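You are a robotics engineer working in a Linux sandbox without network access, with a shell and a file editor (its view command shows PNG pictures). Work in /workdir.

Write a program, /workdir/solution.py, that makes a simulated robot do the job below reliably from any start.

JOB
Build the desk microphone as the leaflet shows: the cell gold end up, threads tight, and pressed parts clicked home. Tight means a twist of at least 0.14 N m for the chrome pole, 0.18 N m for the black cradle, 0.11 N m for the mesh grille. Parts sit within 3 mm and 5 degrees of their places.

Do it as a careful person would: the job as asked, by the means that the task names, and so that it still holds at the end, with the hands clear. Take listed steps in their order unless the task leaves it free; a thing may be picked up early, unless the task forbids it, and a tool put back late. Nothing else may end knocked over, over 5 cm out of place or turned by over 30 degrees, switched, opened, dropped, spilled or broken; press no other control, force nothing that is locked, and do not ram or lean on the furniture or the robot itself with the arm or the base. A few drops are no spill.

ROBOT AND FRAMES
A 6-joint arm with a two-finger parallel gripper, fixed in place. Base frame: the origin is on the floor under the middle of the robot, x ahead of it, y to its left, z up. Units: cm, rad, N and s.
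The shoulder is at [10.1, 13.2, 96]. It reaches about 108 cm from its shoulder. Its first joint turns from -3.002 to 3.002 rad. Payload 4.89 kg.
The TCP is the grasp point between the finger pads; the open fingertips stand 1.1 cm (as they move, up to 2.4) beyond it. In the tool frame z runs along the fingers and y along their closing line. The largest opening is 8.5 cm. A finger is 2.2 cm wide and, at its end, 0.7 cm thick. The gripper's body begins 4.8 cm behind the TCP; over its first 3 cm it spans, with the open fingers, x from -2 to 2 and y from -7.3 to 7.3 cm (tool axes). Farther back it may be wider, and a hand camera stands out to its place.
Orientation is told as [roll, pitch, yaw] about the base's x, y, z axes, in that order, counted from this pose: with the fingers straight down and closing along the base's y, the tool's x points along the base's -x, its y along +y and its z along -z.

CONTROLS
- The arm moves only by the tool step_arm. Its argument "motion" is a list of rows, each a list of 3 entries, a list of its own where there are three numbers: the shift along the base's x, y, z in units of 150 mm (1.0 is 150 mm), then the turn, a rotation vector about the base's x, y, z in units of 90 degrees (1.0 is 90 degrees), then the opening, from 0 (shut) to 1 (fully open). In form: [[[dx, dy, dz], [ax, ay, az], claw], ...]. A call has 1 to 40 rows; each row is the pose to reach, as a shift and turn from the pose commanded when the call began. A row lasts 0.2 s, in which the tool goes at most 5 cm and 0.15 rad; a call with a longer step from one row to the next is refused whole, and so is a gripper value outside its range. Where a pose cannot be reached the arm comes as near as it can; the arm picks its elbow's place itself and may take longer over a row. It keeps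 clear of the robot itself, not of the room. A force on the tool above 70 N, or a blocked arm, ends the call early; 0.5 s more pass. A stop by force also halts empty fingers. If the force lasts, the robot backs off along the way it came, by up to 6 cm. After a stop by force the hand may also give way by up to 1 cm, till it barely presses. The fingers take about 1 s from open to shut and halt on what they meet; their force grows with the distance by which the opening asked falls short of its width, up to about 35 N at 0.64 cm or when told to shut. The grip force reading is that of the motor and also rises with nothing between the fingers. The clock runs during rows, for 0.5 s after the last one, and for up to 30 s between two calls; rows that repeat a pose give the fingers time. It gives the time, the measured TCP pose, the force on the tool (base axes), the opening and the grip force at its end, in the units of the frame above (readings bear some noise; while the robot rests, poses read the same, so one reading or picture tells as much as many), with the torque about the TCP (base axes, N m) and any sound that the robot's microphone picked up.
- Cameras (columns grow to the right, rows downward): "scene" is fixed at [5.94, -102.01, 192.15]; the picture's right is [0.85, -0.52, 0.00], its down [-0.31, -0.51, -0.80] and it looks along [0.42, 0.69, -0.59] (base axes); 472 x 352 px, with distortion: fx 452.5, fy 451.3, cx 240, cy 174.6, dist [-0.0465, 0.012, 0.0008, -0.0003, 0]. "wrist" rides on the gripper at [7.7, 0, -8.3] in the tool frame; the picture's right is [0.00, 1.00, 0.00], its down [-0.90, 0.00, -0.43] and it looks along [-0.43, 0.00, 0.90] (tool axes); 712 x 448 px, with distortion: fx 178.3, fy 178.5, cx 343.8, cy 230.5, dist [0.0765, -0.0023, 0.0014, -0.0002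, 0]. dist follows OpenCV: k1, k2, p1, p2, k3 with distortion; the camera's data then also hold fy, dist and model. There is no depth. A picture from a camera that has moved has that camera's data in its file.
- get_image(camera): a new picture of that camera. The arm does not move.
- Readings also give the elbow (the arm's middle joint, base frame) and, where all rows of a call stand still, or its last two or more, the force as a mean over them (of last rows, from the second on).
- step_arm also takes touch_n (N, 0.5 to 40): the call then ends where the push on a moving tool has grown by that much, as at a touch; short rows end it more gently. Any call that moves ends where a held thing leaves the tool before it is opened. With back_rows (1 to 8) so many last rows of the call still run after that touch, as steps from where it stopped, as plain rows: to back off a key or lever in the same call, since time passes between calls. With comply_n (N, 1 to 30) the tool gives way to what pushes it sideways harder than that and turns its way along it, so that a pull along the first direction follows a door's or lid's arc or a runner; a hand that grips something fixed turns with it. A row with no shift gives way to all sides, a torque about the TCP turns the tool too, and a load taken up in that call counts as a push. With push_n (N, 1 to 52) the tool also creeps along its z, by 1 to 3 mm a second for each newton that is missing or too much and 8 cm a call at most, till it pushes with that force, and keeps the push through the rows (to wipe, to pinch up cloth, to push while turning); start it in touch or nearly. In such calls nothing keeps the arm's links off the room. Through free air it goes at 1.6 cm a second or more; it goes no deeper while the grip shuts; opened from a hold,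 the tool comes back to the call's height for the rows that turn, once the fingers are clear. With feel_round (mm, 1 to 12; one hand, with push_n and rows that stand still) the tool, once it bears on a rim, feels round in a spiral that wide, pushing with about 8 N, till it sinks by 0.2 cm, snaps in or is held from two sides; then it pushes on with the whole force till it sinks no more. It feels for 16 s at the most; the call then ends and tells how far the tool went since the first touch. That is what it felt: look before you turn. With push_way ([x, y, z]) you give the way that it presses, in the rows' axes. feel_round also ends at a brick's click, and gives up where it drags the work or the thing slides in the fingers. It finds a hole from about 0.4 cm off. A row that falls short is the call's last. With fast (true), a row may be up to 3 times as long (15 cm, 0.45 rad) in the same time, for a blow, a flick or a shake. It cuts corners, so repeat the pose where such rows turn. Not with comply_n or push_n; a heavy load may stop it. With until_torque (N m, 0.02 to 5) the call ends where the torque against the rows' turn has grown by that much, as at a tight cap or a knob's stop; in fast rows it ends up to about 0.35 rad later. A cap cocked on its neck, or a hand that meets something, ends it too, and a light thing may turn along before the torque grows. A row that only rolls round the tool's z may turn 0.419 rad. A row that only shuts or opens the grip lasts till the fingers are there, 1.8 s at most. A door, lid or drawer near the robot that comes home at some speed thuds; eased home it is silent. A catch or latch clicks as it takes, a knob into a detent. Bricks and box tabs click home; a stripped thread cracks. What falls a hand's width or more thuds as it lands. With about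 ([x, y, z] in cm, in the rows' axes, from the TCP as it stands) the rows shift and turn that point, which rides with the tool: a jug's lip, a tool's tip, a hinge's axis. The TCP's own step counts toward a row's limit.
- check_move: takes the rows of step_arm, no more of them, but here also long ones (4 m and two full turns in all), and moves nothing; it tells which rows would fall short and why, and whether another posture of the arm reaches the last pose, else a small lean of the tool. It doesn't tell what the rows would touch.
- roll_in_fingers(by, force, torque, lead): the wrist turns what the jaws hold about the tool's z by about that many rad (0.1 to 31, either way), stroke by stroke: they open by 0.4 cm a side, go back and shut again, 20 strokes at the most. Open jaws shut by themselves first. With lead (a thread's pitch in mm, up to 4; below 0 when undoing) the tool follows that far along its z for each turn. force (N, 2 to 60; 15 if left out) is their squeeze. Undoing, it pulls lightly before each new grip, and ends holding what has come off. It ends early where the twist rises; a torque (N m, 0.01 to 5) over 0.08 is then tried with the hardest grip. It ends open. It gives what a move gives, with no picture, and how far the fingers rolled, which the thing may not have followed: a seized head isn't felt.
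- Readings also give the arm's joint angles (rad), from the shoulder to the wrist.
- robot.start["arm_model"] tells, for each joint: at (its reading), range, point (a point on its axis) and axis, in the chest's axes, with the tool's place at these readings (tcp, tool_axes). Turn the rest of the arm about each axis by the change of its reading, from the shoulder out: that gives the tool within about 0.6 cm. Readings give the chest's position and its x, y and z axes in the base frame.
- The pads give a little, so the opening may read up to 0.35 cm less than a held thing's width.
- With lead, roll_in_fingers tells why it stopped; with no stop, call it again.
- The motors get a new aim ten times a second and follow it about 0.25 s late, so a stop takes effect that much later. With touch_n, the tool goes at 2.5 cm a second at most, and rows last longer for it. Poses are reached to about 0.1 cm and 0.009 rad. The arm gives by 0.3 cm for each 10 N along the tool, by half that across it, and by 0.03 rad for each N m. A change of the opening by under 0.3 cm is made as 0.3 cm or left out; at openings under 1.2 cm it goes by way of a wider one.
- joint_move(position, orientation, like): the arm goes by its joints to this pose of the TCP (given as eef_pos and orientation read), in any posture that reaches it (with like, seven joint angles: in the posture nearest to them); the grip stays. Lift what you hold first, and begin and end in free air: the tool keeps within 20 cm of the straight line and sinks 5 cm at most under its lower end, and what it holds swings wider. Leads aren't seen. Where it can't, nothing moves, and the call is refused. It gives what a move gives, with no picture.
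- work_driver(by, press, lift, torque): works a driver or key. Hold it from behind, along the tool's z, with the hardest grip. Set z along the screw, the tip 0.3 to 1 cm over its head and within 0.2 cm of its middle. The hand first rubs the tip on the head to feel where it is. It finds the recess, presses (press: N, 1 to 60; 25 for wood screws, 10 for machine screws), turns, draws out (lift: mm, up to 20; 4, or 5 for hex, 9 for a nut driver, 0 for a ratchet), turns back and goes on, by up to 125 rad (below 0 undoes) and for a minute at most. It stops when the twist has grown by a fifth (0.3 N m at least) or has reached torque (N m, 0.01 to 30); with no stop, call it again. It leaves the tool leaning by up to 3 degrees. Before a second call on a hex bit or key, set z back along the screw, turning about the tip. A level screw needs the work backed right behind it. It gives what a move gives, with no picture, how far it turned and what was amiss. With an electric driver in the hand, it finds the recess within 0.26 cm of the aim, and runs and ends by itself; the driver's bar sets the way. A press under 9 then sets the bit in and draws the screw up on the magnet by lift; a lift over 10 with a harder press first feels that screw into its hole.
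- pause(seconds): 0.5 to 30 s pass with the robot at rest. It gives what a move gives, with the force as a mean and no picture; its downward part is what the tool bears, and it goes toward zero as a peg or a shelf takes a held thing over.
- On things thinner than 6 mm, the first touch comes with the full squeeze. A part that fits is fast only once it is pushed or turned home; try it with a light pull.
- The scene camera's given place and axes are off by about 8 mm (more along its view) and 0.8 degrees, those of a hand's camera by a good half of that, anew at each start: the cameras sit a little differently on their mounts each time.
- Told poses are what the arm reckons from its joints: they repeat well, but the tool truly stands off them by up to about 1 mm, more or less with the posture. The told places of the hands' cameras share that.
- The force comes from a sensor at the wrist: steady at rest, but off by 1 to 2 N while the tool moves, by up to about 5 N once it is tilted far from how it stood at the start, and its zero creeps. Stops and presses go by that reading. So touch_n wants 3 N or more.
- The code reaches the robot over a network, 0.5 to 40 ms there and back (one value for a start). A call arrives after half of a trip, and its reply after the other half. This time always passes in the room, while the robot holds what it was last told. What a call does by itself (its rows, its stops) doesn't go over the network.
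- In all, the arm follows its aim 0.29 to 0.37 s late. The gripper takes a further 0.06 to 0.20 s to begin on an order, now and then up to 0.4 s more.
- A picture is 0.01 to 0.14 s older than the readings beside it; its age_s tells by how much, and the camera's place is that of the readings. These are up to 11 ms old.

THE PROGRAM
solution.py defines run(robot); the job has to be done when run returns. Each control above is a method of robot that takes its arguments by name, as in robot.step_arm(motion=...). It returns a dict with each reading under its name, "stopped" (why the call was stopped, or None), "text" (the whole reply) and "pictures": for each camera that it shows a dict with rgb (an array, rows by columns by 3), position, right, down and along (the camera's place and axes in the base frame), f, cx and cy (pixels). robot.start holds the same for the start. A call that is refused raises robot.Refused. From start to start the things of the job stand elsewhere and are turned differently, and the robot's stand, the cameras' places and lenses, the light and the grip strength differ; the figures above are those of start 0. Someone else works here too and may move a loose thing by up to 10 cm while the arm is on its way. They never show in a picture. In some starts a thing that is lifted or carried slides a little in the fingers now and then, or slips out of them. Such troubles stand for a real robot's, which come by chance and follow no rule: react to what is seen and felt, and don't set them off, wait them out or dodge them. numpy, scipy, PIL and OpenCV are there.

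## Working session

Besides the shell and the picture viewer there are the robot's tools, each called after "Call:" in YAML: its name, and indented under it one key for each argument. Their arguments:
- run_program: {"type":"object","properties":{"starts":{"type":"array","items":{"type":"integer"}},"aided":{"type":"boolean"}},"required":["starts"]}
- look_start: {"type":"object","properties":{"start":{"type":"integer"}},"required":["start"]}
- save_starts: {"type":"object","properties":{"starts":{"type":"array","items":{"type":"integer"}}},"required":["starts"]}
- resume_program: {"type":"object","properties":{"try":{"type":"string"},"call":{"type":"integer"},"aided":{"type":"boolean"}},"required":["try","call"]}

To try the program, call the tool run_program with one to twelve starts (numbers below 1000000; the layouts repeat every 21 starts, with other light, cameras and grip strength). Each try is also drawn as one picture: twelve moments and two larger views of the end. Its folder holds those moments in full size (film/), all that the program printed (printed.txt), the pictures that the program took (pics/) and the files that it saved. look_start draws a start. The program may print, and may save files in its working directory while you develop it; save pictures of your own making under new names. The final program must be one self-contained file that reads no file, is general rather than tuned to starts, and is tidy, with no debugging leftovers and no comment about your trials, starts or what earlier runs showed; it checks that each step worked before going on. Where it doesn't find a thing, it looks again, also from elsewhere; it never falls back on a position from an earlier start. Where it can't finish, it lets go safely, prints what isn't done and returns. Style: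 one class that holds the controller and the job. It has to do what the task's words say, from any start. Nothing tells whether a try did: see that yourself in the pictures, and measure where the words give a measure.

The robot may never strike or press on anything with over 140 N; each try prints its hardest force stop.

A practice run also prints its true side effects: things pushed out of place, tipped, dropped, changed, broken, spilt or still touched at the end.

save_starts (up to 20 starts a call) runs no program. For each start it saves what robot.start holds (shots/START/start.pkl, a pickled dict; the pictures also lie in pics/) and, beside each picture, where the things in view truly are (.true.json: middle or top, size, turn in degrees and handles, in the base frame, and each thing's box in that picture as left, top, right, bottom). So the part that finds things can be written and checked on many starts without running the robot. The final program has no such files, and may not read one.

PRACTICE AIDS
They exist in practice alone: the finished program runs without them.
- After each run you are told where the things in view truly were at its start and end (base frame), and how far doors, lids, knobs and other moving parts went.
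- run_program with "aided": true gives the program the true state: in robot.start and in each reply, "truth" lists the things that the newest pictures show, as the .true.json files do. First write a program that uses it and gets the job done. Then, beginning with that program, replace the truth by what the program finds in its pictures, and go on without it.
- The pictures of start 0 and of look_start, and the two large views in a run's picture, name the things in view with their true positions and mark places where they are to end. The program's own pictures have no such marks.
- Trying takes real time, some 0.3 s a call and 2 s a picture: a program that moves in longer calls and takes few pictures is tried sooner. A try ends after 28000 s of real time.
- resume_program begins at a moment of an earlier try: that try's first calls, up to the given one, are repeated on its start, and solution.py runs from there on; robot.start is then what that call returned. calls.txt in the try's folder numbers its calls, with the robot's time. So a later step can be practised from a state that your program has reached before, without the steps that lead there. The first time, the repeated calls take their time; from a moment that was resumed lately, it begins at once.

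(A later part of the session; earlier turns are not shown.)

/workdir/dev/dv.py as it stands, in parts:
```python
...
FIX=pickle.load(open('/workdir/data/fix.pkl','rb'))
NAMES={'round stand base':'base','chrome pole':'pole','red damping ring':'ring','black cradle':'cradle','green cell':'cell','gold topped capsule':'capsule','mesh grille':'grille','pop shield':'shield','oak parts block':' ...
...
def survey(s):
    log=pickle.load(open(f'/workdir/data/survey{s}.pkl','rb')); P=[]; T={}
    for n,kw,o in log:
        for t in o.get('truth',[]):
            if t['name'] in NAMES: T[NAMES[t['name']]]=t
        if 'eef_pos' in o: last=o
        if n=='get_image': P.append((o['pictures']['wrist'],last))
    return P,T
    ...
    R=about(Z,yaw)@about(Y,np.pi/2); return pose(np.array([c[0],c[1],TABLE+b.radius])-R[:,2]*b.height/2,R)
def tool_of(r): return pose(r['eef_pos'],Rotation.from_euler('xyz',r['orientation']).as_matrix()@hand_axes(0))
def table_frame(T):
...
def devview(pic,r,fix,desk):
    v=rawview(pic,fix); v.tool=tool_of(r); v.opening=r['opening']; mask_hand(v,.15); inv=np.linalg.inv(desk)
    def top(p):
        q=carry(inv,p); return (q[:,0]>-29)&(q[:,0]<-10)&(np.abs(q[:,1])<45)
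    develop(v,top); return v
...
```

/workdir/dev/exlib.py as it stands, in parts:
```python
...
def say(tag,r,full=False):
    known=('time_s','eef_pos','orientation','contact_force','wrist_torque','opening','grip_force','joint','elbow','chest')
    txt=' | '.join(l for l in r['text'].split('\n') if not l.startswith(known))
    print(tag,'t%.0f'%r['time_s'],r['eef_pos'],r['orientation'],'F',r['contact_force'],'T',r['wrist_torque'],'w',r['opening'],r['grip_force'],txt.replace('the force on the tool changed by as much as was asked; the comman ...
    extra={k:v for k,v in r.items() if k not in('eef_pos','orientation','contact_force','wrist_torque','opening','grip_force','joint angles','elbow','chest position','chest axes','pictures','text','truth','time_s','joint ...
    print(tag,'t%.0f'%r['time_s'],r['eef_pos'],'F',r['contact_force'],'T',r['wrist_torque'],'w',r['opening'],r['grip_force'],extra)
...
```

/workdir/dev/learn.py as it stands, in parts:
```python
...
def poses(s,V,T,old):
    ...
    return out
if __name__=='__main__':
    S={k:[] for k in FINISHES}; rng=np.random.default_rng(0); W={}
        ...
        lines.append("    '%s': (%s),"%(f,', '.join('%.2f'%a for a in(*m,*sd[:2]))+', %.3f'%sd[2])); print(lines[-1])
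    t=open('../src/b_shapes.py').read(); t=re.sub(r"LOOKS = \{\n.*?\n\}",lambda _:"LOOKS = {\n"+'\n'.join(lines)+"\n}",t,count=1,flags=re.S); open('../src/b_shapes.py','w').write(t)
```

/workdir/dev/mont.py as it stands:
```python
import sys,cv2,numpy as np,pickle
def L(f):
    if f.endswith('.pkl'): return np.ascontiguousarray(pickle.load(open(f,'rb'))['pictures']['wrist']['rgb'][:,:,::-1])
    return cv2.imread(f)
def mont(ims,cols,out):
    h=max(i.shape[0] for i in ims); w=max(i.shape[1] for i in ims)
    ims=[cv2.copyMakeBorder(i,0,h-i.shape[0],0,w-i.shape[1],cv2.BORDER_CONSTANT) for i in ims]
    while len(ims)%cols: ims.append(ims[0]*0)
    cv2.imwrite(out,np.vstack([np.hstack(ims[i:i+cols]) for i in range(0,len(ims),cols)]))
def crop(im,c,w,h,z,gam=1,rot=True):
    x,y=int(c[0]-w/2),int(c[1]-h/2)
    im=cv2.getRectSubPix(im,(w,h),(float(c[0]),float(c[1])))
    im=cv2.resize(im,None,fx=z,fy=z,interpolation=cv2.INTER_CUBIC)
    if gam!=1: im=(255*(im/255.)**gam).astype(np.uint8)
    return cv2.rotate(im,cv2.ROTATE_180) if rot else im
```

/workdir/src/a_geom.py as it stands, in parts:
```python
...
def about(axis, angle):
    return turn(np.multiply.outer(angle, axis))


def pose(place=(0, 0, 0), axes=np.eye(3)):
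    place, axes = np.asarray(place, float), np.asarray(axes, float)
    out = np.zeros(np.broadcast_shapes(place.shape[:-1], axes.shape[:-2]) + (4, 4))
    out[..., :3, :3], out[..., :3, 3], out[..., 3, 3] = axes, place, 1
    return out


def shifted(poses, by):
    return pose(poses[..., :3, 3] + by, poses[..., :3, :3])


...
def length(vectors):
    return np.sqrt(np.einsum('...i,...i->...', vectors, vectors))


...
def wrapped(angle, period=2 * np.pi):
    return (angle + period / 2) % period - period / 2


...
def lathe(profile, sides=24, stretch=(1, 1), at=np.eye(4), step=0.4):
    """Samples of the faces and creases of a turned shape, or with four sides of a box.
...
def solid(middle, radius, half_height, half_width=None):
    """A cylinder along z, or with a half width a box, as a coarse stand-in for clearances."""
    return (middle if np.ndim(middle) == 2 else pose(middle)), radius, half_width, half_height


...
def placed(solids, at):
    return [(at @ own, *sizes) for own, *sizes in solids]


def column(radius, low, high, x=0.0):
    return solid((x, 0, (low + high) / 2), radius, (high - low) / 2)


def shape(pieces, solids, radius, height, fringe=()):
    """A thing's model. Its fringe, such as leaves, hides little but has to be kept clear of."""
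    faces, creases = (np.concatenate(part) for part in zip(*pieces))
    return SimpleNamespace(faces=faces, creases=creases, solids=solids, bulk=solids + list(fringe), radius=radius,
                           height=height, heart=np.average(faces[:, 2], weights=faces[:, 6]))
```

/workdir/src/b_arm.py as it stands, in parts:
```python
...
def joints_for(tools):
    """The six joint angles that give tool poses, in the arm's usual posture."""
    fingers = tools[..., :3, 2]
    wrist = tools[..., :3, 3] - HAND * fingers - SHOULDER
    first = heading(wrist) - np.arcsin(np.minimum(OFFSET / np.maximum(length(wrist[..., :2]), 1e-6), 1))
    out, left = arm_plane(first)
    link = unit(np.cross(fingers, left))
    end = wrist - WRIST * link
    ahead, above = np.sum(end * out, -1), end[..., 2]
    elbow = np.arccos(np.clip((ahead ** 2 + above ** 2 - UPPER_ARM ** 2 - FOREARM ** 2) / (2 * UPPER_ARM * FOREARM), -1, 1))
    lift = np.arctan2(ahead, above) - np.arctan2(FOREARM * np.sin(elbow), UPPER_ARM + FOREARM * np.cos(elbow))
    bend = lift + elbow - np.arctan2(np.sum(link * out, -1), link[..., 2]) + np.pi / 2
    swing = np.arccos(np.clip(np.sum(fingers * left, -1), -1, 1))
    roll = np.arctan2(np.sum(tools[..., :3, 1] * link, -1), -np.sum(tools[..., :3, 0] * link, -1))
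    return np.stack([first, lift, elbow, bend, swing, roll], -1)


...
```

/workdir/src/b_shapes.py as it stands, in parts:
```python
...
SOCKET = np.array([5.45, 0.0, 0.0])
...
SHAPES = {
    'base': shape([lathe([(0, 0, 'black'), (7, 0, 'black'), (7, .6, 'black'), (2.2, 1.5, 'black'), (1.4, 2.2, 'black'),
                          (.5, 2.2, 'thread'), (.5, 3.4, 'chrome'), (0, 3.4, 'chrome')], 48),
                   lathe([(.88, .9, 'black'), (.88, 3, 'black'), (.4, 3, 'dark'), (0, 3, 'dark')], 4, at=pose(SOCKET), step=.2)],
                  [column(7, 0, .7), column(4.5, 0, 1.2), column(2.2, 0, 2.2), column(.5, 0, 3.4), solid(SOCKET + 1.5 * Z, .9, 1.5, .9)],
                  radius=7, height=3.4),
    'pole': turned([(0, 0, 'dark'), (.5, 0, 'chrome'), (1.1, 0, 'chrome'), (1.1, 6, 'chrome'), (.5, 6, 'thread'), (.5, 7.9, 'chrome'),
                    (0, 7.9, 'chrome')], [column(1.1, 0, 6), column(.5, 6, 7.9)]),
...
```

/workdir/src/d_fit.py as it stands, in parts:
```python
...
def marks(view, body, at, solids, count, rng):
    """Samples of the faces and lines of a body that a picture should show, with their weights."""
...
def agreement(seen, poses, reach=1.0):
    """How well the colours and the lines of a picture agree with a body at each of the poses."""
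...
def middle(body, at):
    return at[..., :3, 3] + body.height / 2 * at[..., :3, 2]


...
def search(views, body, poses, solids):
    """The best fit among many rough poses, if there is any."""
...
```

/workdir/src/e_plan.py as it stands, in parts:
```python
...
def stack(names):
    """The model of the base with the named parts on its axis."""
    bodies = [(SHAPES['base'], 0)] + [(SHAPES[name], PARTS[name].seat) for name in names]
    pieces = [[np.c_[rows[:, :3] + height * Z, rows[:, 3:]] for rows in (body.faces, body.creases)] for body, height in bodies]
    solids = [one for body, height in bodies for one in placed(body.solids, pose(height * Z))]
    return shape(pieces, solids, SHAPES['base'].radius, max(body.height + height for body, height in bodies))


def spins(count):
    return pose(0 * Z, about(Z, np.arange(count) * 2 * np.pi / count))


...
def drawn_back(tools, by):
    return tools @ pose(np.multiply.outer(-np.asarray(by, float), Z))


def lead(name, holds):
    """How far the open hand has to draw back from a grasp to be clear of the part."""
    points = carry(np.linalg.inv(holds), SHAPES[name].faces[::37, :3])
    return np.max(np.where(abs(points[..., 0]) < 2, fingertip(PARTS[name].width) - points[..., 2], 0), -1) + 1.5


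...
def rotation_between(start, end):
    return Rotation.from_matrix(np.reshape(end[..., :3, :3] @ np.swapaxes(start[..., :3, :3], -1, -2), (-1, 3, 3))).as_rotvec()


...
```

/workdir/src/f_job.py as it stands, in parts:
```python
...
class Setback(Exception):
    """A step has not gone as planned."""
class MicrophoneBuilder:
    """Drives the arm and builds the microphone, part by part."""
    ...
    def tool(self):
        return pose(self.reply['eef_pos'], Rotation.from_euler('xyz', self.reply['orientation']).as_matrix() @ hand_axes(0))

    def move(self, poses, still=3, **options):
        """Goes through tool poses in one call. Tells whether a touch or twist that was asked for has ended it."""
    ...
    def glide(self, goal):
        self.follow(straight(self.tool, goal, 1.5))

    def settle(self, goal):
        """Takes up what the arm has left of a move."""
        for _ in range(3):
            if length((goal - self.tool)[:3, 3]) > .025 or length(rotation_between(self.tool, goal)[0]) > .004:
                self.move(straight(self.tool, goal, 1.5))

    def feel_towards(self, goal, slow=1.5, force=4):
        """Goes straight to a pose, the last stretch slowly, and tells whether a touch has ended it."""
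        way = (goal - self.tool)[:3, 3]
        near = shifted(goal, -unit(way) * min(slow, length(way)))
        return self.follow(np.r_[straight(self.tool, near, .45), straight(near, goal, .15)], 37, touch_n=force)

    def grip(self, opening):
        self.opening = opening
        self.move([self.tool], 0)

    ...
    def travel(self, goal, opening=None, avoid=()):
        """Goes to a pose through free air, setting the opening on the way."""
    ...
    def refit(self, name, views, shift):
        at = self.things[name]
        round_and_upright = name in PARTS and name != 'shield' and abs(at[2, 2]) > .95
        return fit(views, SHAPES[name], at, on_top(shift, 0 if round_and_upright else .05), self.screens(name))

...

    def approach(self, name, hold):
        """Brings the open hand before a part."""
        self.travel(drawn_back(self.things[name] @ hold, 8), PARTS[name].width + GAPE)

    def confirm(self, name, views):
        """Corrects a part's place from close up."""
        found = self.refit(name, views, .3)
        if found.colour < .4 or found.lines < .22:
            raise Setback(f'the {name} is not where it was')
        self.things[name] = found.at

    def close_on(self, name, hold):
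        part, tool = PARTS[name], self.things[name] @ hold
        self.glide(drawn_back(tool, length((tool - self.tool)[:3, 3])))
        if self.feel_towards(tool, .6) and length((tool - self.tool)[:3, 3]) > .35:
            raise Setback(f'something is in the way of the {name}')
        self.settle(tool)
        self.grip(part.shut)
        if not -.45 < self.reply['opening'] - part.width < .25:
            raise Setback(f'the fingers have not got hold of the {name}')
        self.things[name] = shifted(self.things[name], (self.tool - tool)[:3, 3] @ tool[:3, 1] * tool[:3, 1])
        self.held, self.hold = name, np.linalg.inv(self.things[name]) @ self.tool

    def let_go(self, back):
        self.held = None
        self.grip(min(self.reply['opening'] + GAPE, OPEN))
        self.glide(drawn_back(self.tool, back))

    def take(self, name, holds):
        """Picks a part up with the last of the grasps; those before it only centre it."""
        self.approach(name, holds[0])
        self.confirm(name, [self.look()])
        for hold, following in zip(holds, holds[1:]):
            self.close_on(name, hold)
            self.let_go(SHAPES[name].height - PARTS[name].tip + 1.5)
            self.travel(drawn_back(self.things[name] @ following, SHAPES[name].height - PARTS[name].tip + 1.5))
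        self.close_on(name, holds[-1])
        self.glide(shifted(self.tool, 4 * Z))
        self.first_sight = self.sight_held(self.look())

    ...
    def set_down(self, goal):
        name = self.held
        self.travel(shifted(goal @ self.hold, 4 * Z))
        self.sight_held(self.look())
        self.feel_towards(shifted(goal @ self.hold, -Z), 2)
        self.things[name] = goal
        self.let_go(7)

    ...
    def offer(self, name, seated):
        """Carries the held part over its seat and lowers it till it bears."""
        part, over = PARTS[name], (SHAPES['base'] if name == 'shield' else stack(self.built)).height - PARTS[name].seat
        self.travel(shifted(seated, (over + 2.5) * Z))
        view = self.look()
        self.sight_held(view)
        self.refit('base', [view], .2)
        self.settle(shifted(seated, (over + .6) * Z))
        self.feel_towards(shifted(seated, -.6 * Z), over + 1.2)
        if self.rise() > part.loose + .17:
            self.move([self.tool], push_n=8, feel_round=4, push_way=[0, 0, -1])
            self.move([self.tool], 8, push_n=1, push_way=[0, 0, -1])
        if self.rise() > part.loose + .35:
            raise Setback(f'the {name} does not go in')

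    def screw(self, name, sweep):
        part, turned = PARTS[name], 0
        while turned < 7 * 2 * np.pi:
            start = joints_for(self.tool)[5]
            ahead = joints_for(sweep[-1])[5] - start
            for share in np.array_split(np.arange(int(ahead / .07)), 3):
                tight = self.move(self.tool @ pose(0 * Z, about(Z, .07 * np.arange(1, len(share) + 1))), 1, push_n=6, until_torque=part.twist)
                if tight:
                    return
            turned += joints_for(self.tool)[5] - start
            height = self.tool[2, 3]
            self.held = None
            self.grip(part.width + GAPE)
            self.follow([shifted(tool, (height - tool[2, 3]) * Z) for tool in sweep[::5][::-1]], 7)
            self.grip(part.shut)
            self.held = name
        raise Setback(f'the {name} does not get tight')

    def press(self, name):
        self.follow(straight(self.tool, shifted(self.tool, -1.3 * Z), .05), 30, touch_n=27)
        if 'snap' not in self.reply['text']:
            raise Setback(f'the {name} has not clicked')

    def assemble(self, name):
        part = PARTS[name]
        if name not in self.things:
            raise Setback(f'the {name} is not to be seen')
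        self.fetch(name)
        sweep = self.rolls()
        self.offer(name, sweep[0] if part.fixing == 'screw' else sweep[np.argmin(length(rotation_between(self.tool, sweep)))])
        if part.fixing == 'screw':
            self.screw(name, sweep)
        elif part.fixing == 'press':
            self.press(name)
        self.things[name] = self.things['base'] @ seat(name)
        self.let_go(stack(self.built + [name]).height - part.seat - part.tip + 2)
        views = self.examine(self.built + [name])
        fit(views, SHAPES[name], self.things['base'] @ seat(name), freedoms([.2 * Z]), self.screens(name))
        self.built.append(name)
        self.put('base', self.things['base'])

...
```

```bash
cd /workdir; python - <<'E'
p='src/f_job.py'; s=open(p).read()
a=s.index("    def approach(self"); b=s.index("    def confirm(")
s=s[:a]+'''    def approach(self, name, hold):
        """Brings the open hand before a part."""
        self.travel(drawn_back(self.things[name] @ hold, lead(name, hold)), PARTS[name].width + GAPE)

'''+s[b:]
s=s.replace('''    def let_go(self, back):
        self.held = None
        self.grip(min(self.reply['opening'] + GAPE, OPEN))
        self.glide(drawn_back(self.tool, back))
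''','''    def let_go(self):
        name, self.held = self.held, None
        self.grip(PARTS[name].width + GAPE)
        self.glide(drawn_back(self.tool, lead(name, self.hold)))
''')
s=s.replace('''            self.let_go(SHAPES[name].height - PARTS[name].tip + 1.5)
            self.travel(drawn_back(self.things[name] @ following, SHAPES[name].height - PARTS[name].tip + 1.5))
''','''            self.let_go()
            self.approach(name, following)
''')
s=s.replace("self.glide(shifted(self.tool, 4 * Z))\n        self.first","self.glide(shifted(self.tool, LIFT * Z))\n        self.first").replace("self.travel(shifted(goal @ self.hold, 4 * Z))","self.travel(shifted(goal @ self.hold, LIFT * Z))")
s=s.replace("self.let_go(7)","self.let_go()").replace("self.let_go(stack(self.built + [name]).height - part.seat - part.tip + 2)","self.let_go()")
open(p,'w').write(s)
E
cat > dev/wrap.py <<'E'


# ================= DEV WRAPPER =================
import pickle as _pk, sys as _sys, time as _tm, traceback as _tb
_LOG=[]; _B=[None]
def _where():
    f=_sys._getframe(2); out=[]
    while f:
        if f.f_locals.get('self') is _B[0] and f.f_code.co_name not in('move','follow','<genexpr>','<listcomp>','<lambda>','build'):
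            n=f.f_locals.get('name'); out.append(f.f_code.co_name+('(%s)'%n if f.f_code.co_name=='assemble' else ''))
        f=f.f_back
    return out[::-1]
def _state():
    b=_B[0]; return dict(things=dict(b.things),held=b.held,hold=b.hold,built=list(b.built),mount=b.mount,cpu=_tm.process_time(),wall=_tm.time()) if b and hasattr(b,'held') else {}
class _Rec:
    def __init__(s,r): s.r=r; s.start=r.start; s.Refused=r.Refused; _LOG.append(('start',{},r.start,[],{}))
    def __getattr__(s,n):
        f=getattr(s.r,n)
        def g(**kw):
            w=_where(); st=_state(); o=f(**kw); _LOG.append((n,kw,o,w,st)); return o
        return g
_fit=fit
def fit(views,body,at,*a,**k):
    r=_fit(views,body,at,*a,**k); c=_sys._getframe(1).f_code.co_name
    if c not in('search','<genexpr>','calibrated'):
        _LOG.append(('fit',dict(name=next((n for n,b in SHAPES.items() if b is body),'stack'),guess=at,views=len(views)),vars(r),_where(),_state()))
    return r
_SB=Setback.__init__
def _sb(self,*a): _SB(self,*a); _LOG.append(('setback',{},dict(text=str(a)),_where(),_state()))
Setback.__init__=_sb
_init=MicrophoneBuilder.__init__
def _i(self,r): _B[0]=self; _init(self,r)
MicrophoneBuilder.__init__=_i
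_run=run
def run(robot):
    t=_tm.time()
    try: (globals().get('EXPERIMENT') or _run)(_Rec(robot))
    except Exception: print(''.join(_tb.format_exc().splitlines(True)[-7:]))
    finally:
        _pk.dump(_LOG,open('log.pkl','wb')); print('calls',sum(l[0]=='step_arm' for l in _LOG),'pics',sum(l[0]=='get_image' for l in _LOG),'cpu %.0f wall %.0f'%(_tm.process_time(),_tm.time()-t))
E
cat > mk.sh <<'E'
#!/bin/bash
# mk.sh [dev [experiment.py]] : builds solution.py
cd /workdir; cat src/[a-z]_*.py > solution.py
if [ "$1" = dev ]; then [ -n "$2" ] && cat "$2" >> solution.py; cat dev/wrap.py >> solution.py; fi
python -c "import ast;ast.parse(open('/workdir/solution.py').read())" && wc -l solution.py
E
chmod +x mk.sh; ./mk.sh dev
```

```text
1182 solution.py
```

Call:
run_program:
  starts: [4]
  aided: true

```text
start 4: the program ran to its end; ended at 182 s after 70 calls; force stops 0; side effects: none; picture: runs/022_start4/film.png
truly, at the start (base frame, cm): round stand base middle [84.7, 16.6, 81.7], turned -87.0 degrees; red damping ring middle [76.6, 2.8, 80.4], turned -116.0 degrees; green cell middle [82.9, 0.1, 82.5], turned 140.0 degrees; chrome pole middle [90.9, 3.2, 81.1], turned 102.0 degrees; black cradle middle [88.6, 33.4, 82.1], turned -5.0 degrees; microphone barrel middle [79.8, 28.8, 84.3], turned -71.0 degrees; gold topped capsule middle [82.6, 35.0, 81.5], turned 90.0 degrees; mesh grille middle [80.3, 43.2, 82.1], turned 114.0 degrees; pop shield middle [78.8, -16.2, 92.1], turned -1.0 degrees
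truly, at the end (base frame, cm): round stand base middle [84.7, 16.7, 81.7], turned -87.0 degrees; red damping ring middle [76.6, 2.8, 80.4], turned -116.0 degrees; green cell middle [82.9, 0.1, 82.5], turned 140.0 degrees; chrome pole middle [84.7, 16.7, 86.6], turned 118.0 degrees; black cradle middle [88.6, 33.4, 82.1], turned -5.0 degrees; microphone barrel middle [79.8, 28.8, 84.3], turned -71.0 degrees; gold topped capsule middle [82.6, 35.0, 81.5], turned 90.0 degrees; mesh grille middle [80.3, 43.2, 82.1], turned 114.0 degrees; pop shield middle [78.8, -16.2, 92.1], turned -1.0 degrees; leaflet middle [104.2, 18.0, 93.3], turned -90.0 degrees; top sideboard drawer middle [87.2, 2.0, 63.0], slid to 0.0 (shut 0.0, open 30.8); oak parts block middle [78.9, -11.0, 81.1], turned -91.0 degrees; pencil middle [102.3, -8.4, 88.9], turned -29.0 degrees; marker pen middle [105.3, -8.3, 87.1], turned 17.0 degrees; pen middle [102.6, -11.5, 87.5], turned 29.0 degrees; pen pot middle [105.0, -10.0, 84.9], turned -90.0 degrees
truly, parts that move: top sideboard drawer slides from 0 (shut) to 308 (open) mm: 0 at the start, 0 to 0 on the way, 0 at the end
    return any(self.move(poses[k:k + rows], **options) for k in range(0, len(poses), rows))
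  File "solution.py", line 829, in <genexpr>
    return any(self.move(poses[k:k + rows], **options) for k in range(0, len(poses), rows))
               ~~~~~~~~~^^^^^^^^^^^^^^^^^^^^^^^^^^^^^^
  File "solution.py", line 818, in move
    raise Setback(f'a move was refused: {refusal}')
<run_path>.Setback: a move was refused: row 1 steps farther than a row can; nothing moved

calls 52 pics 17 cpu 37 wall 87
```

```bash
cd /workdir; cat > dev/show.py <<'E'
"""show.py RUN [regex on the stack] : condensed log"""
from dv import *
import re,os
def load(run):
    d=glob.glob(f'/workdir/runs/{run}*')[0] if '_' not in run else f'/workdir/runs/{run}'
    return pickle.load(open(d+'/log.pkl','rb'))
def truth_of(o): return {NAMES[t['name']]:t for t in o.get('truth',[]) if t['name'] in NAMES}
KNOWN=('time_s','eef_pos','orientation','contact_force','wrist_torque','opening','grip_force','joint','elbow','chest','mean force','taken')
def extra(o):
    t=' | '.join(l for l in o['text'].split('\n') if not l.startswith(KNOWN))
    return t.replace("the force on the tool changed by as much as was asked; the commanded pose now lies on the row's line, as far along as the tool got",'touch').replace('stopped in row','row').replace('; the commanded pose is now the measured one','')
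if __name__=='__main__':
    log=load(sys.argv[1]); pat=sys.argv[2] if len(sys.argv)>2 else '.'; T={}; k=0
    for i,(n,kw,o,w,st) in enumerate(log):
        lab='/'.join(w).replace('assemble','')
        if n in('get_image','step_arm'): k+=1
        if n=='get_image': T=truth_of(o)
        if not re.search(pat,lab+' '+n): continue
        if n=='step_arm':
            opt=' '.join(f'{a}={b}' for a,b in kw.items() if a not in('motion','push_way'))
            print(k,lab[-42:],len(kw['motion']),opt,'t%.0f'%o['time_s'],np.array(o['eef_pos']),'q6 %.2f'%o['joint angles'][-1],'F',o['contact_force'],'Tz',o['wrist_torque'][2],'w',o['opening'],extra(o))
        elif n=='fit':
            nm=kw['name']; b=SHAPES['base' if nm=='stack' else nm]; t=T.get('base' if nm=='stack' else nm)
            e=10*(middle(b,o['at'])-t['centre']) if t else None
            print(k,lab[-42:],'FIT',nm,'moved',np.round(10*(middle(b,o['at'])-middle(b,kw['guess'])),1),'%.1fdeg'%(length(rotation_between(kw['guess'],o['at'])[0])/DEGREE),'err',None if e is None else np.round(e,1),'tilt',t and t['tilt'],'col %.2f lin %.2f area %.0f'%(o['colour'],o['lines'],o['area']))
        elif n=='setback': print(k,lab,'SETBACK',o['text'])
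E
cd dev; python show.py 022 "^\(|^examine.*fit" | cut -c1-230
```

```text
24 examine FIT stack moved [1.4 0.2 0. ] 0.0deg err [-0.  1.  0.] tilt 0 col 2.85 lin 0.39 area 13840
24 examine FIT stack moved [1.1 0.7 0. ] 0.0deg err [-0.3  1.5  0. ] tilt 0 col 2.48 lin 0.39 area 13815
25 (pole)/fetch/take/approach/travel 14  t79 [90.43  5.29 86.12] q6 1.33 F [-0.8, 0.9, 0.5] Tz 0.04 w 3.95 
26 (pole)/fetch/take/confirm/refit FIT pole moved [0.5 2.  0. ] 0.7deg err [0.8 2.6 0. ] tilt 90 col 1.40 lin 0.43 area 1569
27 (pole)/fetch/take/close_on/glide 4  t81 [90.52  5.5  86.03] q6 1.36 F [-1.0, 0.3, 0.6] Tz 0.05 w 3.95 
28 (pole)/fetch/take/close_on/feel_towards 14 touch_n=4 t84 [90.86  4.08 82.92] q6 1.35 F [-0.9, 0.4, 0.7] Tz 0.05 w 3.95 
29 (pole)/fetch/take/close_on/settle 4  t86 [90.86  4.11 82.93] q6 1.34 F [-1.1, 0.6, 0.7] Tz 0.06 w 3.95 
30 (pole)/fetch/take/close_on/settle 4  t87 [90.85  4.1  82.94] q6 1.34 F [-1.0, 0.9, 0.5] Tz 0.04 w 3.95 
31 (pole)/fetch/take/close_on/grip 1  t89 [90.84  4.1  82.94] q6 1.34 F [-1.1, 0.7, 0.3] Tz 0.02 w 2.2 
32 (pole)/fetch/take/glide 6  t91 [90.83  4.09 85.89] q6 1.34 F [-0.8, 0.3, -1.4] Tz 0.02 w 2.2 
33 (pole)/fetch/take/sight_held FIT pole moved [ 2.2 -8.1 -3.6] 2.0deg err [ 1.9 -6.6 -3.1] tilt 90 col 1.73 lin 0.54 area 1629
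34 (pole)/fetch/set_down/travel 23  t96 [90.21 -7.29 97.1 ] q6 1.23 F [2.0, -0.7, -4.8] Tz 0.24 w 2.2 
35 (pole)/fetch/set_down/travel 10  t99 [ 91.01 -11.13  87.59] q6 1.21 F [2.1, -1.1, -5.3] Tz 0.31 w 2.2 
36 (pole)/fetch/set_down/sight_held FIT pole moved [ 1.3  1.4 -7.9] 0.1deg err [ 2.4  3.1 -5.5] tilt 0 col 1.29 lin 0.37 area 1580
37 (pole)/fetch/set_down/feel_towards 22 touch_n=4 t102 [ 90.98 -11.2   84.87] q6 1.21 F [1.8, -0.8, -3.5] Tz 0.25 w 2.2 row 14: touch
38 (pole)/fetch/set_down/let_go/grip 1  t103 [ 90.98 -11.2   84.87] q6 1.21 F [1.9, -1.0, -3.9] Tz 0.3 w 3.91 
39 (pole)/fetch/set_down/let_go/glide 6  t105 [ 89.71 -14.16  86.35] q6 1.13 F [1.9, -0.8, -4.3] Tz 0.27 w 3.91 
40 (pole)/fetch/take/approach/travel 23  t111 [91.69 -9.46 91.8 ] q6 1.70 F [-0.5, 0.0, -0.2] Tz -0.02 w 3.91 
41 (pole)/fetch/take/confirm/refit FIT pole moved [-0.3  0.4  0. ] 0.0deg err [0.6 1.6 0.5] tilt 0 col 1.05 lin 0.34 area 964
42 (pole)/fetch/take/close_on/glide 4  t112 [91.69 -9.46 91.8 ] q6 1.69 F [0.2, -0.2, 0.4] Tz 0.0 w 3.91 
43 (pole)/fetch/take/close_on/feel_towards 21 touch_n=4 t117 [91.69 -9.41 85.07] q6 1.70 F [0.5, -0.1, 0.6] Tz 0.0 w 3.91 
44 (pole)/fetch/take/close_on/settle 4  t119 [91.64 -9.48 84.97] q6 1.70 F [0.5, -0.2, 0.4] Tz 0.0 w 3.91 
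45 (pole)/fetch/take/close_on/settle 4  t120 [91.65 -9.43 85.04] q6 1.70 F [0.2, 0.2, 0.0] Tz -0.01 w 3.91 
46 (pole)/fetch/take/close_on/grip 1  t122 [91.65 -9.43 85.05] q6 1.69 F [-0.1, -0.1, 0.4] Tz -0.02 w 2.2 
47 (pole)/fetch/take/let_go/grip 1  t123 [91.65 -9.43 85.05] q6 1.69 F [-0.1, -0.1, 0.0] Tz -0.02 w 3.88 
48 (pole)/fetch/take/let_go/glide 8  t125 [91.67 -9.43 91.82] q6 1.69 F [0.6, -0.1, 0.1] Tz -0.03 w 3.88 
49 (pole)/fetch/take/approach/travel 18  t130 [91.59 -9.42 91.79] q6 0.13 F [0.2, -0.3, 0.4] Tz 0.0 w 3.88 
50 (pole)/fetch/take/close_on/glide 4  t131 [91.59 -9.42 91.79] q6 0.13 F [0.3, -0.2, 0.7] Tz -0.01 w 3.88 
51 (pole)/fetch/take/close_on/feel_towards 21 touch_n=4 t136 [91.69 -9.45 85.04] q6 0.12 F [0.1, -0.1, 0.6] Tz 0.0 w 3.88 
52 (pole)/fetch/take/close_on/settle 4  t137 [91.69 -9.45 85.04] q6 0.12 F [0.3, -0.3, 0.6] Tz 0.01 w 3.88 
53 (pole)/fetch/take/close_on/settle 4  t139 [91.7  -9.45 85.04] q6 0.13 F [0.1, -0.1, 0.6] Tz -0.01 w 3.88 
54 (pole)/fetch/take/close_on/settle 4  t140 [91.61 -9.43 85.02] q6 0.13 F [0.1, -0.1, 0.5] Tz -0.02 w 3.88 
55 (pole)/fetch/take/close_on/grip 1  t142 [91.58 -9.43 84.99] q6 0.12 F [0.1, -0.7, 0.2] Tz -0.01 w 2.2 
56 (pole)/fetch/take/glide 6  t144 [91.53 -9.4  87.97] q6 0.12 F [0.2, -0.4, -1.1] Tz -0.01 w 2.2 
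57 (pole)/fetch/take/sight_held FIT pole moved [ 1.6  0.2 -1.9] 0.8deg err [ 1.5  0.9 -1.6] tilt 0 col 0.52 lin 0.45 area 2252
58 (pole)/offer/travel 23  t149 [87.22 11.02 90.26] q6 -2.12 F [0.4, -0.3, -0.9] Tz -0.01 w 2.2 
59 (pole)/offer/travel 9  t152 [84.72 16.67 90.95] q6 -2.80 F [0.5, -0.6, -0.9] Tz 0.0 w 2.2 
60 (pole)/offer/sight_held FIT pole moved [-14.8   3.4  -9.3] 14.3deg err [-14.1   4.3  -9.2] tilt 0 col 0.76 lin 0.38 area 1723
60 (pole)/offer/refit FIT base moved [ 0.2 -1.1  0. ] 18.5deg err [0.  0.2 0. ] tilt 0 col 2.80 lin 0.41 area 10203
61 (pole)/offer/settle 5  t154 [84.81 16.77 88.98] q6 -2.80 F [0.2, 0.1, -0.4] Tz 0.0 w 2.2 
62 (pole)/offer/settle 4  t155 [84.73 16.7  88.98] q6 -2.81 F [0.6, -0.1, -0.8] Tz -0.01 w 2.2 
63 (pole)/offer/settle 4  t157 [84.75 16.7  88.99] q6 -2.80 F [0.5, 0.3, -0.7] Tz 0.0 w 2.2 
64 (pole)/offer/feel_towards 21 touch_n=4 t159 [84.73 16.69 87.79] q6 -2.80 F [0.4, -0.4, -2.1] Tz 0.01 w 2.2 row 11: touch
65 (pole)/screw 28 push_n=6 until_torque=0.16 t166 [84.62 16.63 87.75] q6 -0.91 F [-5.7, -1.0, 3.9] Tz 0.01 w 2.2 
66 (pole)/screw 27 push_n=6 until_torque=0.16 t172 [84.62 16.78 87.7 ] q6 0.91 F [-6.6, 1.5, 5.8] Tz 0.01 w 2.2 
67 (pole)/screw 27 push_n=6 until_torque=0.16 t178 [84.78 16.75 87.65] q6 2.73 F [-2.6, -1.4, 4.6] Tz 0.03 w 2.2 
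68 (pole)/screw/grip 1  t180 [84.77 16.75 87.66] q6 2.73 F [0.1, -0.2, 0.6] Tz 0.0 w 3.88 
69 (pole)/screw 10  t182 [84.65 16.71 87.29] q6 0.71 F [0.1, -0.2, 0.4] Tz -0.01 w 3.88 
69 (pole)/screw SETBACK ('a move was refused: row 1 steps farther than a row can; nothing moved',)
```

```bash
cd /workdir; python - <<'E'
p='src/f_job.py'; s=open(p).read()
a=s.index("    def settle("); b=s.index("    def feel_towards(")
s=s[:a]+'''    def settle(self, goal):
        """Goes to a pose close by and takes up what the play in the joints leaves of the move."""
        for _ in range(3):
            if length((goal - self.tool)[:3, 3]) > .04 or length((goal - self.tool)[:3, 2]) > .007:
                self.glide(goal)

    def roll(self, angle, step, **options):
        """Turns the tool about its own axis and tells whether a twist that was asked for has ended it."""
        for share in np.array_split(np.arange(int(abs(angle) / step) + 1), int(abs(angle) / min(2.4, 34 * step)) + 1):
            angles = angle / (int(abs(angle) / step) + 1) * np.arange(1, len(share) + 1)
            if self.move(self.tool @ pose(0 * Z, about(Z, angles)), 2, **options):
                return True
        return False

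'''+s[b:]
s=s.replace('''        self.settle(tool)
        self.grip(part.shut)''','''        self.grip(part.shut)''')
s=s.replace('''        self.glide(drawn_back(tool, length((tool - self.tool)[:3, 3])))
''','''        self.settle(drawn_back(tool, lead(name, hold) - .5))
''')
a=s.index("    def screw("); b=s.index("    def press(")
s=s[:a]+'''    def screw(self, name, sweep):
        part, (first, last) = PARTS[name], joints_for(sweep[[0, -1]])[:, 5]
        for _ in range(int(7 * 2 * np.pi / (last - first)) + 1):
            if self.roll(last - joints_for(self.tool)[5], .07, push_n=6, until_torque=part.twist):
                return
            height = self.tool[2, 3]
            self.held = None
            self.grip(part.width + GAPE)
            self.roll(first - joints_for(self.tool)[5], .35)
            self.settle(shifted(sweep[0], (height - sweep[0, 2, 3]) * Z))
            self.grip(part.shut)
            self.held = name
        raise Setback(f'the {name} does not get tight')

'''+s[b:]
s=s.replace("round_and_upright = name in PARTS and name != 'shield' and abs(at[2, 2]) > .95","round_and_upright = name not in ('shield', 'block', 'magazines', 'leaflet') and abs(at[2, 2]) > .95")
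open(p,'w').write(s)
E
./mk.sh dev
```

```text
1185 solution.py
```

Call:
run_program:
  starts: [4]
  aided: true

```text
start 4: the program ran to its end; ended at 92 s after 34 calls; force stops 0; side effects: none; picture: runs/023_start4/film.png
truly, at the start (base frame, cm): round stand base middle [84.7, 16.6, 81.7], turned -87.0 degrees; red damping ring middle [76.6, 2.8, 80.4], turned -116.0 degrees; green cell middle [82.9, 0.1, 82.5], turned 140.0 degrees; chrome pole middle [90.9, 3.2, 81.1], turned 102.0 degrees; black cradle middle [88.6, 33.4, 82.1], turned -5.0 degrees; microphone barrel middle [79.8, 28.8, 84.3], turned -71.0 degrees; gold topped capsule middle [82.6, 35.0, 81.5], turned 90.0 degrees; mesh grille middle [80.3, 43.2, 82.1], turned 114.0 degrees; pop shield middle [78.8, -16.2, 92.1], turned -1.0 degrees
truly, at the end (base frame, cm): round stand base middle [84.7, 16.6, 81.7], turned -87.0 degrees; red damping ring middle [76.6, 2.8, 80.4], turned -116.0 degrees; green cell middle [82.9, 0.1, 82.5], turned 140.0 degrees; chrome pole middle [88.3, -15.6, 81.6], turned -21.0 degrees; black cradle middle [88.6, 33.4, 82.1], turned -5.0 degrees; microphone barrel middle [79.8, 28.8, 84.3], turned -71.0 degrees; gold topped capsule middle [82.6, 35.0, 81.5], turned 90.0 degrees; mesh grille middle [80.3, 43.2, 82.1], turned 114.0 degrees; pop shield middle [78.8, -16.2, 92.1], turned -1.0 degrees; pencil middle [102.3, -8.4, 88.9], turned -29.0 degrees; pen middle [102.6, -11.5, 87.5], turned 29.0 degrees; pen middle [104.9, -12.8, 87.5], turned 91.0 degrees; marker pen middle [105.3, -8.3, 87.1], turned 17.0 degrees; pencil middle [107.8, -11.6, 88.9], turned 150.0 degrees; pen pot middle [105.0, -10.0, 84.9], turned -90.0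 degrees; oak parts block middle [78.9, -11.0, 81.1], turned -91.0 degrees
truly, parts that move: top sideboard drawer slides from 0 (shut) to 308 (open) mm: 0 at the start, 0 to 0 on the way, 0 at the end
    return any(self.move(poses[k:k + rows], **options) for k in range(0, len(poses), rows))
  File "solution.py", line 829, in <genexpr>
    return any(self.move(poses[k:k + rows], **options) for k in range(0, len(poses), rows))
               ~~~~~~~~~^^^^^^^^^^^^^^^^^^^^^^^^^^^^^^
  File "solution.py", line 822, in move
    raise Setback(f'the {name} has left the fingers')
<run_path>.Setback: the pole has left the fingers

calls 21 pics 13 cpu 30 wall 53
```

```bash
cd /workdir/dev; python show.py 023 "^\(" | cut -c1-250; python - <<'E'
from show import *
log=load('023')
for n,kw,o,w,st in log[-8:]:
    if n=='step_arm': print(o['text']); print(truth_of(o).get('pole'))
    if n=='get_image': print(truth_of(o).get('pole'))
E
```

```text
25 (pole)/fetch/take/approach/travel 14  t76 [90.45  5.26 86.07] q6 1.35 F [-0.8, 0.5, 0.6] Tz 0.05 w 3.95 
26 (pole)/fetch/take/confirm/refit FIT pole moved [0.3 2.2 0. ] 0.6deg err [0.9 2.4 0. ] tilt 90 col 1.45 lin 0.43 area 1586
27 (pole)/fetch/take/close_on/settle/glide 4  t77 [90.61  5.39 85.73] q6 1.35 F [-1.1, 0.6, 0.7] Tz 0.06 w 3.95 
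28 (pole)/fetch/take/close_on/settle/glide 4  t79 [90.5   5.33 85.73] q6 1.36 F [-0.9, 0.5, 0.6] Tz 0.04 w 3.95 
29 (pole)/fetch/take/close_on/settle/glide 4  t80 [90.5   5.34 85.66] q6 1.36 F [-1.1, 0.4, 0.6] Tz 0.06 w 3.95 
30 (pole)/fetch/take/close_on/feel_towards 13 touch_n=4 t84 [90.87  4.05 82.94] q6 1.34 F [-0.7, 0.7, 0.7] Tz 0.03 w 3.95 
31 (pole)/fetch/take/close_on/grip 1  t85 [90.87  4.04 82.93] q6 1.34 F [-1.3, 0.6, 0.4] Tz 0.03 w 2.2 
32 (pole)/fetch/take/glide 6  t87 [90.9   4.09 85.91] q6 1.34 F [-0.8, 0.8, -1.2] Tz 0.01 w 2.2 
33 (pole)/fetch/take/sight_held FIT pole moved [ 2.1 -7.7 -3.4] 1.8deg err [ 2.4 -5.7 -3.6] tilt 90 col 1.73 lin 0.54 area 1670
34 (pole)/fetch/set_down/travel 23  t92 [ 90.98 -12.76  94.63] q6 1.16 F [1.7, -0.5, -4.4] Tz 0.24 w 0.0 row 22: the held thing left the tool
34 (pole)/fetch/set_down/travel SETBACK ('the pole has left the fingers',)
time_s: 80.3
eef_pos: [90.5, 5.34, 85.66]
orientation: [0.004, -0.438, -1.356]
contact_force: [-1.1, 0.4, 0.6]
mean force: [-0.95, 0.6, 0.41]
wrist_torque: [-0.05, -0.14, 0.06]
opening: 3.95
grip_force: 0.2
joint angles: [0.024, 0.991, 0.0, 0.909, 1.991, 2.0, 1.358]
elbow: [41.51, 1.49, 119.29]
joints allow a turn about the tool's z of: [1.571, -4.363]
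chest position: [0.0, 0.01, 95.98]
chest axes: [[1.0, 0.0, 0.0], [0.0, 1.0, 0.0], [0.0, 0.0, 1.0]]
{'name': 'chrome pole', 'centre': [90.9, 3.2, 81.1], 'size': [2.2, 2.2, 7.9], 'yaw': 102.0, 'tilt': 90, 'foot_top_z': [80.0, 82.2]}
time_s: 83.6
eef_pos: [90.87, 4.05, 82.94]
orientation: [-0.006, -0.443, -1.353]
contact_force: [-0.7, 0.7, 0.7]
mean force: [-0.91, 0.46, 0.78]
wrist_torque: [-0.08, -0.09, 0.03]
opening: 3.95
grip_force: 0.0
joint angles: [0.01, 1.026, 0.0, 0.913, 2.032, 2.005, 1.342]
elbow: [42.28, 1.1, 118.01]
joints allow a turn about the tool's z of: [1.571, -4.363]
chest position: [0.0, 0.01, 95.98]
chest axes: [[1.0, 0.0, 0.0], [0.0, 1.0, 0.0], [0.0, 0.0, 1.0]]
{'name': 'chrome pole', 'centre': [90.9, 3.2, 81.1], 'size': [2.2, 2.2, 7.9], 'yaw': 102.0, 'tilt': 90, 'foot_top_z': [80.0, 82.2]}
time_s: 85.1
eef_pos: [90.87, 4.04, 82.93]
orientation: [-0.01, -0.436, -1.349]
contact_force: [-1.3, 0.6, 0.4]
mean force: [-1.22, 0.62, 0.53]
wrist_torque: [-0.08, -0.1, 0.03]
opening: 2.2
grip_force: 38.5
joint angles: [0.009, 1.028, 0.0, 0.906, 2.019, 1.998, 1.342]
elbow: [42.4, 1.01, 117.91]
joints allow a turn about the tool's z of: [1.571, -4.363]
chest position: [0.0, 0.01, 95.98]
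chest axes: [[1.0, 0.0, 0.0], [0.0, 1.0, 0.0], [0.0, 0.0, 1.0]]
{'name': 'chrome pole', 'centre': [91.0, 3.3, 81.1], 'size': [2.2, 2.2, 7.9], 'yaw': 12.0, 'tilt': 90, 'foot_top_z': [80.0, 82.2]}
time_s: 86.9
eef_pos: [90.9, 4.09, 85.91]
orientation: [-0.01, -0.436, -1.349]
contact_force: [-0.8, 0.8, -1.2]
mean force: [-0.98, 0.64, -1.06]
wrist_torque: [-0.12, -0.1, 0.01]
opening: 2.2
grip_force: 38.7
joint angles: [0.009, 1.0, 0.0, 0.881, 1.967, 1.998, 1.342]
elbow: [41.71, 0.99, 119.0]
joints allow a turn about the tool's z of: [1.571, -4.363]
chest position: [0.0, 0.01, 95.98]
chest axes: [[1.0, 0.0, 0.0], [0.0, 1.0, 0.0], [0.0, 0.0, 1.0]]
{'name': 'chrome pole', 'centre': [91.0, 3.3, 84.1], 'size': [2.2, 2.2, 7.9], 'yaw': 12.0, 'tilt': 90, 'foot_top_z': [82.9, 85.2]}
{'name': 'chrome pole', 'centre': [91.0, 3.3, 84.1], 'size': [2.2, 2.2, 7.9], 'yaw': 12.0, 'tilt': 90, 'foot_top_z': [82.9, 85.2]}
time_s: 91.8
eef_pos: [90.98, -12.76, 94.63]
orientation: [0.004, 1.129, -1.953]
contact_force: [1.7, -0.5, -4.4]
mean force: [1.78, -0.78, -3.39]
wrist_torque: [0.52, -0.13, 0.24]
opening: 0.0
grip_force: 30.6
joint angles: [-0.567, 0.988, 0.0, 0.866, 1.489, 0.475, 1.164]
elbow: [36.3, -18.51, 119.39]
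joints allow a turn about the tool's z of: [1.92, -4.189]
chest position: [0.0, 0.01, 95.98]
chest axes: [[1.0, -0.0001, 0.0], [0.0001, 1.0, 0.0], [0.0, 0.0, 1.0]]
stopped in row 22: the held thing left the tool; the commanded pose is now the measured one
{'name': 'chrome pole', 'centre': [88.2, -15.7, 81.6], 'size': [2.2, 2.2, 7.9], 'yaw': -5.0, 'tilt': 94, 'foot_top_z': [79.9, 83.2]}
```

View /workdir/runs/023_start4/film.png

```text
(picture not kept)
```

```bash
cd /workdir; python - <<'E'
p='src/b_shapes.py'; s=open(p).read()
s=s.replace("""                   lathe([(.88, .9, 'black'), (.88, 3, 'black'), (.4, 3, 'dark'), (0, 3, 'dark')], 4, at=pose(SOCKET), step=.2)],
                  [column(7, 0, .7), column(4.5, 0, 1.2), column(2.2, 0, 2.2), column(.5, 0, 3.4), solid(SOCKET + 1.5 * Z, .9, 1.5, .9)],
                  radius=7, height=3.4),
""","""                   ],
                  [column(7, 0, .7), column(4.5, 0, 1.2), column(2.2, 0, 2.2), column(.5, 0, 3.4)], radius=7, height=3.4,
                  fringe=[column(6.5, 0, 3)]),
    'socket': shape([lathe([(.88, .9, 'black'), (.88, 3, 'black'), (.4, 3, 'dark'), (0, 3, 'dark')], 4, at=pose(SOCKET), step=.15)],
                    [solid(SOCKET + 1.5 * Z, .88, 1.5, .88)], radius=7, height=3),
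""").replace("(0, 3.4, 'chrome')], 48),\n                   ],","(0, 3.4, 'chrome')], 48)],")
open(p,'w').write(s)
E
grep -n "'base'" -A5 src/b_shapes.py; cat > dev/t20.py <<'E'
from dv import *
W=pickle.load(open('../data/poses.pkl','rb'))
for s in eval(sys.argv[1]):
    P,T=survey(s); A=W[s]; t0=time.time(); L=A['leaflet']
    V=[devview(p,r,FIX[s],L) for p,r in P[1:]]
    sol=[x for k,a in A.items() for x in placed(SHAPES[k].solids,a)]
    b=SHAPES['socket']; sc=[]; rng=np.random.default_rng(0)
    for at in A['base']@spins(72):
        seen=[marks(v,b,at,sol,200,rng) for v in V]; c,l=np.sum([agreement(o,at) for o in seen],0); sc.append((c/sum(o.area.sum() for o in seen),l/sum(o.span.sum() for o in seen)))
    sc=np.array(sc); out=[]
    for x in (sc[:,1],sc[:,0],sc[:,1]*8+sc[:,0]):
        k=x.argmax(); out.append('%d (%.2f vs %.2f)'%(wrapped(k*5,360),x[k],np.roll(x,-k)[4:-3].max()))
    print(s,out,round(time.time()-t0,1))
E
cd dev; export OMP_NUM_THREADS=1; (python t20.py "range(0,21,2)" > /tmp/a.txt 2>&1 & python t20.py "range(1,21,2)" > /tmp/b.txt 2>&1; wait); cat /tmp/a.txt /tmp/b.txt | sort -n
```

```text
44:    'base': shape([lathe([(0, 0, 'black'), (7, 0, 'black'), (7, .6, 'black'), (2.2, 1.5, 'black'), (1.4, 2.2, 'black'),
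45-                          (.5, 2.2, 'thread'), (.5, 3.4, 'chrome'), (0, 3.4, 'chrome')], 48)],
46-                  [column(7, 0, .7), column(4.5, 0, 1.2), column(2.2, 0, 2.2), column(.5, 0, 3.4)], radius=7, height=3.4,
47-                  fringe=[column(6.5, 0, 3)]),
48-    'socket': shape([lathe([(.88, .9, 'black'), (.88, 3, 'black'), (.4, 3, 'dark'), (0, 3, 'dark')], 4, at=pose(SOCKET), step=.15)],
49-                    [solid(SOCKET + 1.5 * Z, .88, 1.5, .88)], radius=7, height=3),
0 ['0 (0.35 vs 0.25)', '0 (2.60 vs 2.17)', '0 (5.44 vs 3.96)'] 8.1
1 ['0 (0.27 vs 0.23)', '0 (2.81 vs 2.64)', '0 (4.97 vs 3.94)'] 8.0
2 ['0 (0.43 vs 0.26)', '0 (2.31 vs 2.30)', '0 (5.75 vs 3.65)'] 8.2
3 ['0 (0.35 vs 0.23)', '0 (2.70 vs 2.14)', '0 (5.49 vs 3.67)'] 8.3
4 ['0 (0.38 vs 0.25)', '0 (2.54 vs 2.41)', '0 (5.60 vs 3.60)'] 7.8
5 ['0 (0.41 vs 0.27)', '0 (2.44 vs 2.39)', '0 (5.68 vs 3.70)'] 7.8
6 ['0 (0.37 vs 0.24)', '0 (2.64 vs 2.19)', '0 (5.56 vs 3.86)'] 7.7
7 ['0 (0.35 vs 0.25)', '0 (2.51 vs 2.40)', '0 (5.30 vs 3.68)'] 7.6
8 ['0 (0.39 vs 0.26)', '0 (2.58 vs 2.24)', '0 (5.70 vs 3.89)'] 7.7
9 ['0 (0.37 vs 0.25)', '0 (2.84 vs 2.23)', '0 (5.77 vs 3.74)'] 7.7
10 ['0 (0.37 vs 0.28)', '0 (2.79 vs 2.35)', '0 (5.73 vs 3.68)'] 7.7
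11 ['0 (0.38 vs 0.24)', '0 (2.45 vs 2.27)', '0 (5.48 vs 3.29)'] 7.7
12 ['0 (0.33 vs 0.24)', '0 (2.53 vs 2.24)', '0 (5.20 vs 3.55)'] 7.6
13 ['0 (0.28 vs 0.23)', '0 (2.63 vs 2.30)', '0 (4.90 vs 3.57)'] 7.6
14 ['0 (0.35 vs 0.27)', '0 (2.64 vs 2.20)', '0 (5.48 vs 4.10)'] 7.7
15 ['0 (0.41 vs 0.23)', '0 (2.70 vs 2.22)', '0 (6.02 vs 3.57)'] 7.7
16 ['0 (0.34 vs 0.24)', '0 (2.42 vs 2.36)', '0 (5.13 vs 3.71)'] 8.0
17 ['0 (0.39 vs 0.26)', '0 (2.63 vs 2.24)', '0 (5.79 vs 3.73)'] 7.8
18 ['0 (0.31 vs 0.22)', '0 (2.80 vs 2.73)', '0 (5.24 vs 4.05)'] 7.8
19 ['0 (0.41 vs 0.26)', '0 (2.60 vs 2.40)', '0 (5.90 vs 3.70)'] 7.7
20 ['0 (0.37 vs 0.23)', '0 (2.55 vs 2.37)', '0 (5.54 vs 3.51)'] 8.2
```

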